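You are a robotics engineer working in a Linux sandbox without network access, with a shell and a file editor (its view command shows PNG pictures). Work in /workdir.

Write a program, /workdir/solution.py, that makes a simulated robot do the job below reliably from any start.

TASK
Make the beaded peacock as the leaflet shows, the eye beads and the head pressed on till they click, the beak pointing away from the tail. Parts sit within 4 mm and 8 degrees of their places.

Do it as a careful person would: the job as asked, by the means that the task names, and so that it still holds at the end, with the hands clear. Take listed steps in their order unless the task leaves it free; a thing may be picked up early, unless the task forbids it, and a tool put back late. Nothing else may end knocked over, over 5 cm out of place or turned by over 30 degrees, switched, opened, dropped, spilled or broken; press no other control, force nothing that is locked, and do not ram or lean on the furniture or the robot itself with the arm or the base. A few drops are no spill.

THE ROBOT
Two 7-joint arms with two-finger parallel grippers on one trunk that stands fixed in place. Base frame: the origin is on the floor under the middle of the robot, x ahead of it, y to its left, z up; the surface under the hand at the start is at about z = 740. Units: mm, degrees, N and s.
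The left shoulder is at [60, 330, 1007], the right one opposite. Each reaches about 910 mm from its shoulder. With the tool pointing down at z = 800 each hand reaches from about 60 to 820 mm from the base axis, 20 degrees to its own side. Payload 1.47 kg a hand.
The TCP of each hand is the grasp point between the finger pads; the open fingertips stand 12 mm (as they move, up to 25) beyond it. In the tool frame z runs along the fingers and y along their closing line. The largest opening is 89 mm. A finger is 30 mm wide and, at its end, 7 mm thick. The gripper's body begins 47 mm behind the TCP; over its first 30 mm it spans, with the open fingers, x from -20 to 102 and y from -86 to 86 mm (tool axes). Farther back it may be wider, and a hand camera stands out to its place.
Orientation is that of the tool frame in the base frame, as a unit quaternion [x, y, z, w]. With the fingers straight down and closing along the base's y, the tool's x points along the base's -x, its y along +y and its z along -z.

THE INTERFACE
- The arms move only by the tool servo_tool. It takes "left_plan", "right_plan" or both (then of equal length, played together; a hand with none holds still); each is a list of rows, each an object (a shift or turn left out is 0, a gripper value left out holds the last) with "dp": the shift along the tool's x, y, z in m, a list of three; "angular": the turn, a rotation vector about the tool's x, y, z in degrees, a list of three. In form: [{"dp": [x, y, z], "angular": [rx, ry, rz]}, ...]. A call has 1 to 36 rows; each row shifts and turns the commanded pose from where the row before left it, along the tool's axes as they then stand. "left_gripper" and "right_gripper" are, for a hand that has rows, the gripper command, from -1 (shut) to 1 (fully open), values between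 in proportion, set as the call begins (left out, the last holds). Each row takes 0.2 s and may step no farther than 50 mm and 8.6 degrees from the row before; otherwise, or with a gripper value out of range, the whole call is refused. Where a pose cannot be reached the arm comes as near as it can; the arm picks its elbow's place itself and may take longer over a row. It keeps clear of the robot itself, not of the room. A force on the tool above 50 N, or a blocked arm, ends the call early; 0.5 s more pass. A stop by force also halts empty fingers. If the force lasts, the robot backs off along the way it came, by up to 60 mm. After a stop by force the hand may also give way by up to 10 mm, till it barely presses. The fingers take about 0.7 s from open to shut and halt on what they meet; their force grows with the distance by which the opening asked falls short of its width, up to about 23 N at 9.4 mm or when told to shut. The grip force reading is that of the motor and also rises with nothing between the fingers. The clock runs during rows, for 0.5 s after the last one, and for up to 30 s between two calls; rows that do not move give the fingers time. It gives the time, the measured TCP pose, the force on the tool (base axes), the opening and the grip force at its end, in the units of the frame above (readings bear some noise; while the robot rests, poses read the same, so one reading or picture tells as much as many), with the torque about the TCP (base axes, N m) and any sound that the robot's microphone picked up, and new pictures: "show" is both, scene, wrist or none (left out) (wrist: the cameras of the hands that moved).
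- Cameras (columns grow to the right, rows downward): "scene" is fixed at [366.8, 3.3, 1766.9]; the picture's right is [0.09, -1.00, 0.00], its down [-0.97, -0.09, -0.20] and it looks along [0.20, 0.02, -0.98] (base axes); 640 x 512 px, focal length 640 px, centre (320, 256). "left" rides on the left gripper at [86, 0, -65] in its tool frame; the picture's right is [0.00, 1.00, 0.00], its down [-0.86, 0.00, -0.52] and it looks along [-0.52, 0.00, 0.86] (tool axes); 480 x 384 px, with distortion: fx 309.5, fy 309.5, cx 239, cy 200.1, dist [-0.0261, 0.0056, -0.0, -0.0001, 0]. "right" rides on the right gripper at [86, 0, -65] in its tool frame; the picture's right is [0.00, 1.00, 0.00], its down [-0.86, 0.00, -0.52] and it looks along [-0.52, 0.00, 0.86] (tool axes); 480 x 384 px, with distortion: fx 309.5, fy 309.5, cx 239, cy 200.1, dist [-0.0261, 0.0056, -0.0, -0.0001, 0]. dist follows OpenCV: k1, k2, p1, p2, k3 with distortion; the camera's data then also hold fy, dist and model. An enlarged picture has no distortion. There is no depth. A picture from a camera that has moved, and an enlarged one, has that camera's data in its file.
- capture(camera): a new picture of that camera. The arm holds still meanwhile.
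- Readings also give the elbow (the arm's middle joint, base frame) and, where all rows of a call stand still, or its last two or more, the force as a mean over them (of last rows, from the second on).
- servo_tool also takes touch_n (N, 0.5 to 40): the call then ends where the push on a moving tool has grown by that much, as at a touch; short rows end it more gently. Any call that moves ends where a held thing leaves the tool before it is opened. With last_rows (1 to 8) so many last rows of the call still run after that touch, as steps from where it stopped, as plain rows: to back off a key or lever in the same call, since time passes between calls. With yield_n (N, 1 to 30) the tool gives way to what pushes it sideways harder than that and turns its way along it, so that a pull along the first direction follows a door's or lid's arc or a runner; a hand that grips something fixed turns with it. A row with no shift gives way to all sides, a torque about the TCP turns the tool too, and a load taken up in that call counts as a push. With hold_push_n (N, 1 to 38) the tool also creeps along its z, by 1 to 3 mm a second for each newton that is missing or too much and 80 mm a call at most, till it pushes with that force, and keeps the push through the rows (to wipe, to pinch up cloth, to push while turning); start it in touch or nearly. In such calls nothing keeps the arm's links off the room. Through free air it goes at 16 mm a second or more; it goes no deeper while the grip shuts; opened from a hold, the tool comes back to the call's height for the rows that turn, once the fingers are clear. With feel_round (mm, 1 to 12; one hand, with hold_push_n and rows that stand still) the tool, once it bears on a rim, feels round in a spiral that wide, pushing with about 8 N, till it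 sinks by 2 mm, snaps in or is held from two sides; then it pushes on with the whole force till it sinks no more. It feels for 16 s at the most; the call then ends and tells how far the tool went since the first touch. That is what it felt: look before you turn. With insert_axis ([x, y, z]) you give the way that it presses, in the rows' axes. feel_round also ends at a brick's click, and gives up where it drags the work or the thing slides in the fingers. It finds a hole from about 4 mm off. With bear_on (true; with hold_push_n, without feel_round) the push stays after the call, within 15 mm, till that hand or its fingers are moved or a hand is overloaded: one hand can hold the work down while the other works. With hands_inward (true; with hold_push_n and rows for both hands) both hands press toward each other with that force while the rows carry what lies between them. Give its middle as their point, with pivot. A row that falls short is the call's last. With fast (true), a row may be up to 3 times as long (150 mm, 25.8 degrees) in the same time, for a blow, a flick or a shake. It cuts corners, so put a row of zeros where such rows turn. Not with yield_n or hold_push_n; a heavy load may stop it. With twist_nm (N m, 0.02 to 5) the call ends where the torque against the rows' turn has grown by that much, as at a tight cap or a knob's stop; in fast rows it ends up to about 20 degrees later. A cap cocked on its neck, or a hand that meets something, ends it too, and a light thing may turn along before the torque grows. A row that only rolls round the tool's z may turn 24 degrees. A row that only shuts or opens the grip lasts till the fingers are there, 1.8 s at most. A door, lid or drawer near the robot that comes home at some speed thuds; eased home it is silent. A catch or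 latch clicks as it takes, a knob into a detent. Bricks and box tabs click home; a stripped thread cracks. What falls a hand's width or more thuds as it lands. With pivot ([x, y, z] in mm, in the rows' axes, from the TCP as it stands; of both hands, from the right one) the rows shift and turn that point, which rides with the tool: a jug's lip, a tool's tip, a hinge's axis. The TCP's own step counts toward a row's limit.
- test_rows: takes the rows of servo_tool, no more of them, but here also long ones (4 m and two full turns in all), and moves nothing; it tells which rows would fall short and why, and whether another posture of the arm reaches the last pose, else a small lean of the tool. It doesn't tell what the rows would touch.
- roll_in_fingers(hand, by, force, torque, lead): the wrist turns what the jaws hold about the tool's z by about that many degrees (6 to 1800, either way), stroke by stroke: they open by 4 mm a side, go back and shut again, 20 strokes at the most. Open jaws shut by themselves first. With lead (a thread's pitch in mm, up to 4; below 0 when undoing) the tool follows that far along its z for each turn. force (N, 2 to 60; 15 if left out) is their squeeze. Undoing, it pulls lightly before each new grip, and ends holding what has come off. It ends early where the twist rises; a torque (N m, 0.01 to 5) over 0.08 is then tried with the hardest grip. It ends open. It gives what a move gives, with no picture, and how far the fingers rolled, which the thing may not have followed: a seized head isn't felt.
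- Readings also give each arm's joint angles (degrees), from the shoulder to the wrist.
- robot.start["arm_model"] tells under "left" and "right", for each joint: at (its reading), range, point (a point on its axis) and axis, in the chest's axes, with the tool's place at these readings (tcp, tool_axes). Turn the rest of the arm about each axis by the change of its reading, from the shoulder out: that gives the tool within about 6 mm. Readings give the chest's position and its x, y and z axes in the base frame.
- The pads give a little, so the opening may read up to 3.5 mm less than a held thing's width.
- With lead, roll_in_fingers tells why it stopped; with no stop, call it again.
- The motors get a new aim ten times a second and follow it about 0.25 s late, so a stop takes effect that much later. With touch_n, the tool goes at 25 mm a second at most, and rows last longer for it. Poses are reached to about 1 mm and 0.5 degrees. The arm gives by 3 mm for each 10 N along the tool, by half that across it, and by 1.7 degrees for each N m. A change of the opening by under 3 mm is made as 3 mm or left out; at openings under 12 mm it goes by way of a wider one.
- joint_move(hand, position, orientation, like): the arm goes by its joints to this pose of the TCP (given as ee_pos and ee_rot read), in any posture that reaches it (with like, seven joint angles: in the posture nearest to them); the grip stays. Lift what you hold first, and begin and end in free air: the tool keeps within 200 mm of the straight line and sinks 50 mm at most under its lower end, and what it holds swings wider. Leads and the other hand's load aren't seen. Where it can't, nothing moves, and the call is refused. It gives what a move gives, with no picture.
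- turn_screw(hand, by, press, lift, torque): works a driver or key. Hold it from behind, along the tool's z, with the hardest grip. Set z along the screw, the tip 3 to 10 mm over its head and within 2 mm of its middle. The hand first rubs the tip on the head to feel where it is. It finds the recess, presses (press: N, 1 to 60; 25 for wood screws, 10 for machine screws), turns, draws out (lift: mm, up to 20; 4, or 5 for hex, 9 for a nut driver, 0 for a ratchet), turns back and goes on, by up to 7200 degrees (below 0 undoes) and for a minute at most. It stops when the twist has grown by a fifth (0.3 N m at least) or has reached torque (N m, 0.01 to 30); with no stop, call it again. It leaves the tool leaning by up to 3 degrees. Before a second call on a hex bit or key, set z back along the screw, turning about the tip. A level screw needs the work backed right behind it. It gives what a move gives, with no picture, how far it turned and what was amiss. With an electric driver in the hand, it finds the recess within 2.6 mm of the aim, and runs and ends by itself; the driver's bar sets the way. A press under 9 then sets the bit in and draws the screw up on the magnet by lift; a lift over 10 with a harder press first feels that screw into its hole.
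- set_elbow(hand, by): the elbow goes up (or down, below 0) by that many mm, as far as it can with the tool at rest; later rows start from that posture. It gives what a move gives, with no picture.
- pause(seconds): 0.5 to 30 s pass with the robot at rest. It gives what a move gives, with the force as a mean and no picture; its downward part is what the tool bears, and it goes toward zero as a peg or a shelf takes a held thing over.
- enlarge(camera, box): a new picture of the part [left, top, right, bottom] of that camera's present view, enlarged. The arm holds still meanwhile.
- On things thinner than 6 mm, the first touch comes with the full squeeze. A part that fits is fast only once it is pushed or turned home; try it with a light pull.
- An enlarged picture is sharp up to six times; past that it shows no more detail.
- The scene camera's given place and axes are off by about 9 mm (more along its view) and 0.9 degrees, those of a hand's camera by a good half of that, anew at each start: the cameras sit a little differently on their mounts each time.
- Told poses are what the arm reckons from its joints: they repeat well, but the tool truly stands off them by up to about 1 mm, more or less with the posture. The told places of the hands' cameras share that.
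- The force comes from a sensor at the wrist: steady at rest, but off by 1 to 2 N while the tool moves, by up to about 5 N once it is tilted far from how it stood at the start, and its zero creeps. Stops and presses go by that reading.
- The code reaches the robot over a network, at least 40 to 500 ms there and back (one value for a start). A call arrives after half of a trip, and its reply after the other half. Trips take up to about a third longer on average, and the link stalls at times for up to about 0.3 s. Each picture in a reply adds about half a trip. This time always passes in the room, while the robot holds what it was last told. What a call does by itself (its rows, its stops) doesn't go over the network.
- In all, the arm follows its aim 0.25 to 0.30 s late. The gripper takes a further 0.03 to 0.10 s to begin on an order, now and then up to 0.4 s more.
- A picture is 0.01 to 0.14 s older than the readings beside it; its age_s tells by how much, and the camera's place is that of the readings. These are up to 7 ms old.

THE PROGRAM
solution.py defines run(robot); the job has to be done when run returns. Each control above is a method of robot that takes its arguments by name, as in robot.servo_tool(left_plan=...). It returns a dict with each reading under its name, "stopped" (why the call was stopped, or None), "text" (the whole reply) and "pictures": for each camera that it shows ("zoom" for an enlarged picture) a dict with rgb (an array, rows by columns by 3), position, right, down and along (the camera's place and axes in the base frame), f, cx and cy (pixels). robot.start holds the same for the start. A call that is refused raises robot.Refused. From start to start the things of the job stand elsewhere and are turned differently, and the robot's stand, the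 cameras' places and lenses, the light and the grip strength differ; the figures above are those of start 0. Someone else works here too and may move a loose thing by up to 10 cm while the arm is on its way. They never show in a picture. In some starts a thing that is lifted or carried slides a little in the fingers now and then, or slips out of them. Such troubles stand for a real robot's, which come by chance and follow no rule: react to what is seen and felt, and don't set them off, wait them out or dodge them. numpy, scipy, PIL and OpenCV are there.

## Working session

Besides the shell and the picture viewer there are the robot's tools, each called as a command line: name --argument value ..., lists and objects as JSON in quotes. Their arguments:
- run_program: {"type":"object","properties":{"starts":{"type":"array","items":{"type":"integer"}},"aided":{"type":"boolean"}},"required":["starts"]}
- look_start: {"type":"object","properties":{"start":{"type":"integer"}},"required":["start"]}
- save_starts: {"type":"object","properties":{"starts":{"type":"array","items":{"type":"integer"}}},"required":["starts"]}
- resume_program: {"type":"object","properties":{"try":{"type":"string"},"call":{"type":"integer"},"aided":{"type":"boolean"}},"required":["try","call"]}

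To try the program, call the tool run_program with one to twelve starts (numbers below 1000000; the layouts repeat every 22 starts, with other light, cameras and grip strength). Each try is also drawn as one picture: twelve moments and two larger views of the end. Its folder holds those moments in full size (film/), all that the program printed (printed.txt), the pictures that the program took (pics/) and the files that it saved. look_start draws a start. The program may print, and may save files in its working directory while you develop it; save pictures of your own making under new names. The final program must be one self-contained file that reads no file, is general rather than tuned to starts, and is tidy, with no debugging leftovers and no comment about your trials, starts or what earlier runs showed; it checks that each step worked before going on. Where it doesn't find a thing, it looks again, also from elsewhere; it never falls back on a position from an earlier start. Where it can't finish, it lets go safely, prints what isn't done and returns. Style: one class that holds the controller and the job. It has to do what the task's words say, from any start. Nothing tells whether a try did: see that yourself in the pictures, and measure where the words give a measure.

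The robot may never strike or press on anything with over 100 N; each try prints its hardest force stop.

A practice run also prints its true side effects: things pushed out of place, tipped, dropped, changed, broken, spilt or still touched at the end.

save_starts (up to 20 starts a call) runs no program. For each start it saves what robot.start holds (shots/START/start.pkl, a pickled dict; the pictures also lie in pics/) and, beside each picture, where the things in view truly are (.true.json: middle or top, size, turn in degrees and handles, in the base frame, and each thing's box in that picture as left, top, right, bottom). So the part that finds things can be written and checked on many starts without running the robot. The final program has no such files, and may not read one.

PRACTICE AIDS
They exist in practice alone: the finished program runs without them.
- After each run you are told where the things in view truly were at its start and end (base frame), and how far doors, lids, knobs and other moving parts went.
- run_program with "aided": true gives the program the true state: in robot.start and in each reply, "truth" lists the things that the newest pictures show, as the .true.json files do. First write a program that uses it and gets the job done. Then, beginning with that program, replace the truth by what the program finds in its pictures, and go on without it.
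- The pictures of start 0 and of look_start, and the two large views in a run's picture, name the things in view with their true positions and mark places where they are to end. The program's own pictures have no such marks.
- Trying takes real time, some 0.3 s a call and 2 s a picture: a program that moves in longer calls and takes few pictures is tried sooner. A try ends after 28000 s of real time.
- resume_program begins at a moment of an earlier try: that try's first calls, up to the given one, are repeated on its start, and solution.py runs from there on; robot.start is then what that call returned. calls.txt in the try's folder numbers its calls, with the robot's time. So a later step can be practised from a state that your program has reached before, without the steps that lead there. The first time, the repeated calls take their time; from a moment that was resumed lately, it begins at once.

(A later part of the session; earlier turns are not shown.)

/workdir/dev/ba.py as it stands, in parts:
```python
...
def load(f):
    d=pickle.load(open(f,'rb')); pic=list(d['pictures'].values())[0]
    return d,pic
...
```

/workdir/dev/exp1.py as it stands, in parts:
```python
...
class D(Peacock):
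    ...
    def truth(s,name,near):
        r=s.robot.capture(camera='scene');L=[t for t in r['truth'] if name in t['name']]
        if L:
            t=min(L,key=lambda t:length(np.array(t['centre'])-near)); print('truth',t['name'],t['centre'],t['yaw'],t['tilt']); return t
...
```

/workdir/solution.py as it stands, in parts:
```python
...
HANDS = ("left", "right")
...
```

View /workdir/v/s.png

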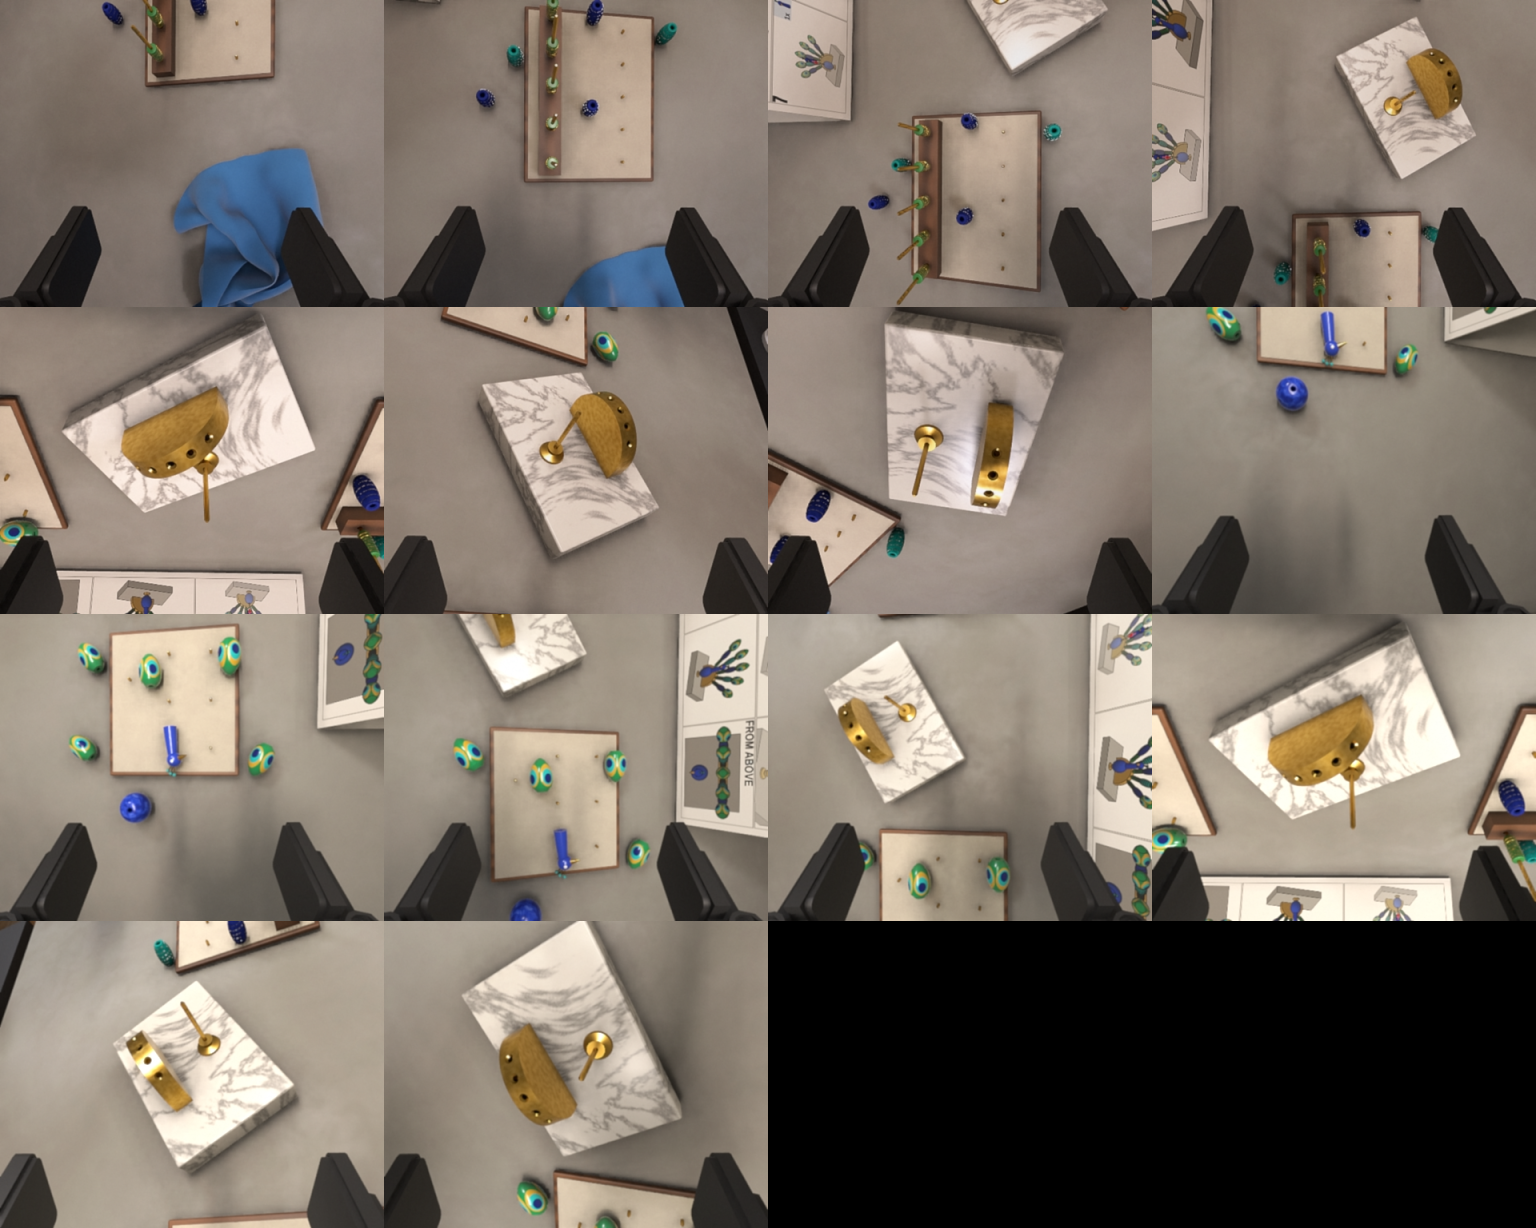

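```bash
cd /workdir
cat > /tmp/c.py <<'E'
import sys,pickle,glob;sys.path[:0]=['.','dev']
from solution import *
KIND={'navy':'navy','teal':'teal','eye bead':'eye','body':'body','head':'head'}
S={}
for f in sorted(glob.glob('runs/017*/survey.pkl')):
    d=pickle.load(open(f,'rb'))
    for h in HANDS:
        vs=[v for v in d['views'] if v['hand']==h]
        grey=np.median(np.vstack([v['rgb'][:250:4,::4].reshape(-1,3) for v in vs[:4]]),0)
        noise=np.median(abs(vs[0]['rgb'].astype(float)-cv2.blur(vs[0]['rgb'].astype(float),(5,5))))*1.48
        print(f[8:-11],h,grey,round(noise,1),end=' | ')
        for v in vs:
            im=cv2.GaussianBlur(v['rgb'].astype(np.float32),(0,0),.8)/grey.astype(np.float32)
            hsv=cv2.cvtColor(im,cv2.COLOR_RGB2HSV).reshape(-1,3)
            S.setdefault('all',[]).append(hsv[::3])
    print()
a=np.vstack(S['all']);a=a[a[:,2]>.05]
ims=[]
for lo,hi in((.05,.4),(.4,1.),(1.,4)):
    b=a[(a[:,2]>lo)&(a[:,2]<=hi)]
    H=np.histogram2d(b[:,1],b[:,0],bins=(100,360),range=((0,1),(0,360)))[0]
    im=cv2.applyColorMap(np.clip(np.log1p(H)*28,0,255).astype(np.uint8),cv2.COLORMAP_TURBO)[::-1]
    im=cv2.resize(im,None,fx=3,fy=2.5,interpolation=cv2.INTER_NEAREST)
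    for x in range(0,360,20): cv2.putText(im,str(x),(x*3,12),0,.4,(255,255,255),1);cv2.line(im,(x*3,14),(x*3,250),(90,90,90),1)
    for y in range(2,10,2): cv2.line(im,(0,250-y*25),(1080,250-y*25),(90,90,90),1)
    ims.append(im)
cv2.imwrite('v/s.png',np.vstack(ims))
E
python3 /tmp/c.py
```

```text
_start0 left [165. 149. 133.] 2.2 | _start0 right [161. 149. 135.] 0.9 | 
_start11 left [161. 144. 126.] 1.2 | _start11 right [133. 119. 103.] 1.0 | 
_start13 left [129. 120. 115.] 2.2 | _start13 right [101.  89.  82.] 2.1 | 
_start16 left [143. 127. 109.] 2.0 | _start16 right [146. 128. 110.] 2.1 | 
_start19 left [139. 126. 115.] 1.0 | _start19 right [160. 149. 135.] 0.8 | 
_start2 left [145. 129. 110.] 1.1 | _start2 right [131. 116.  99.] 1.7 | 
_start20 left [170. 156. 126.] 2.7 | _start20 right [175. 157. 136.] 1.2 | 
_start21 left [135. 127. 113.] 2.5 | _start21 right [144. 131. 113.] 1.1 | 
_start3 left [124. 107.  92.] 2.3 | _start3 right [117. 102.  90.] 1.2 | 
_start6 left [179. 162. 144.] 1.9 | _start6 right [190. 173. 154.] 2.1 | 
_start7 left [135. 130. 127.] 0.9 | _start7 right [124. 115. 111.] 2.1 | 
_start8 left [114. 102.  95.] 2.5 | _start8 right [127. 115. 106.] 2.0 | 
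```

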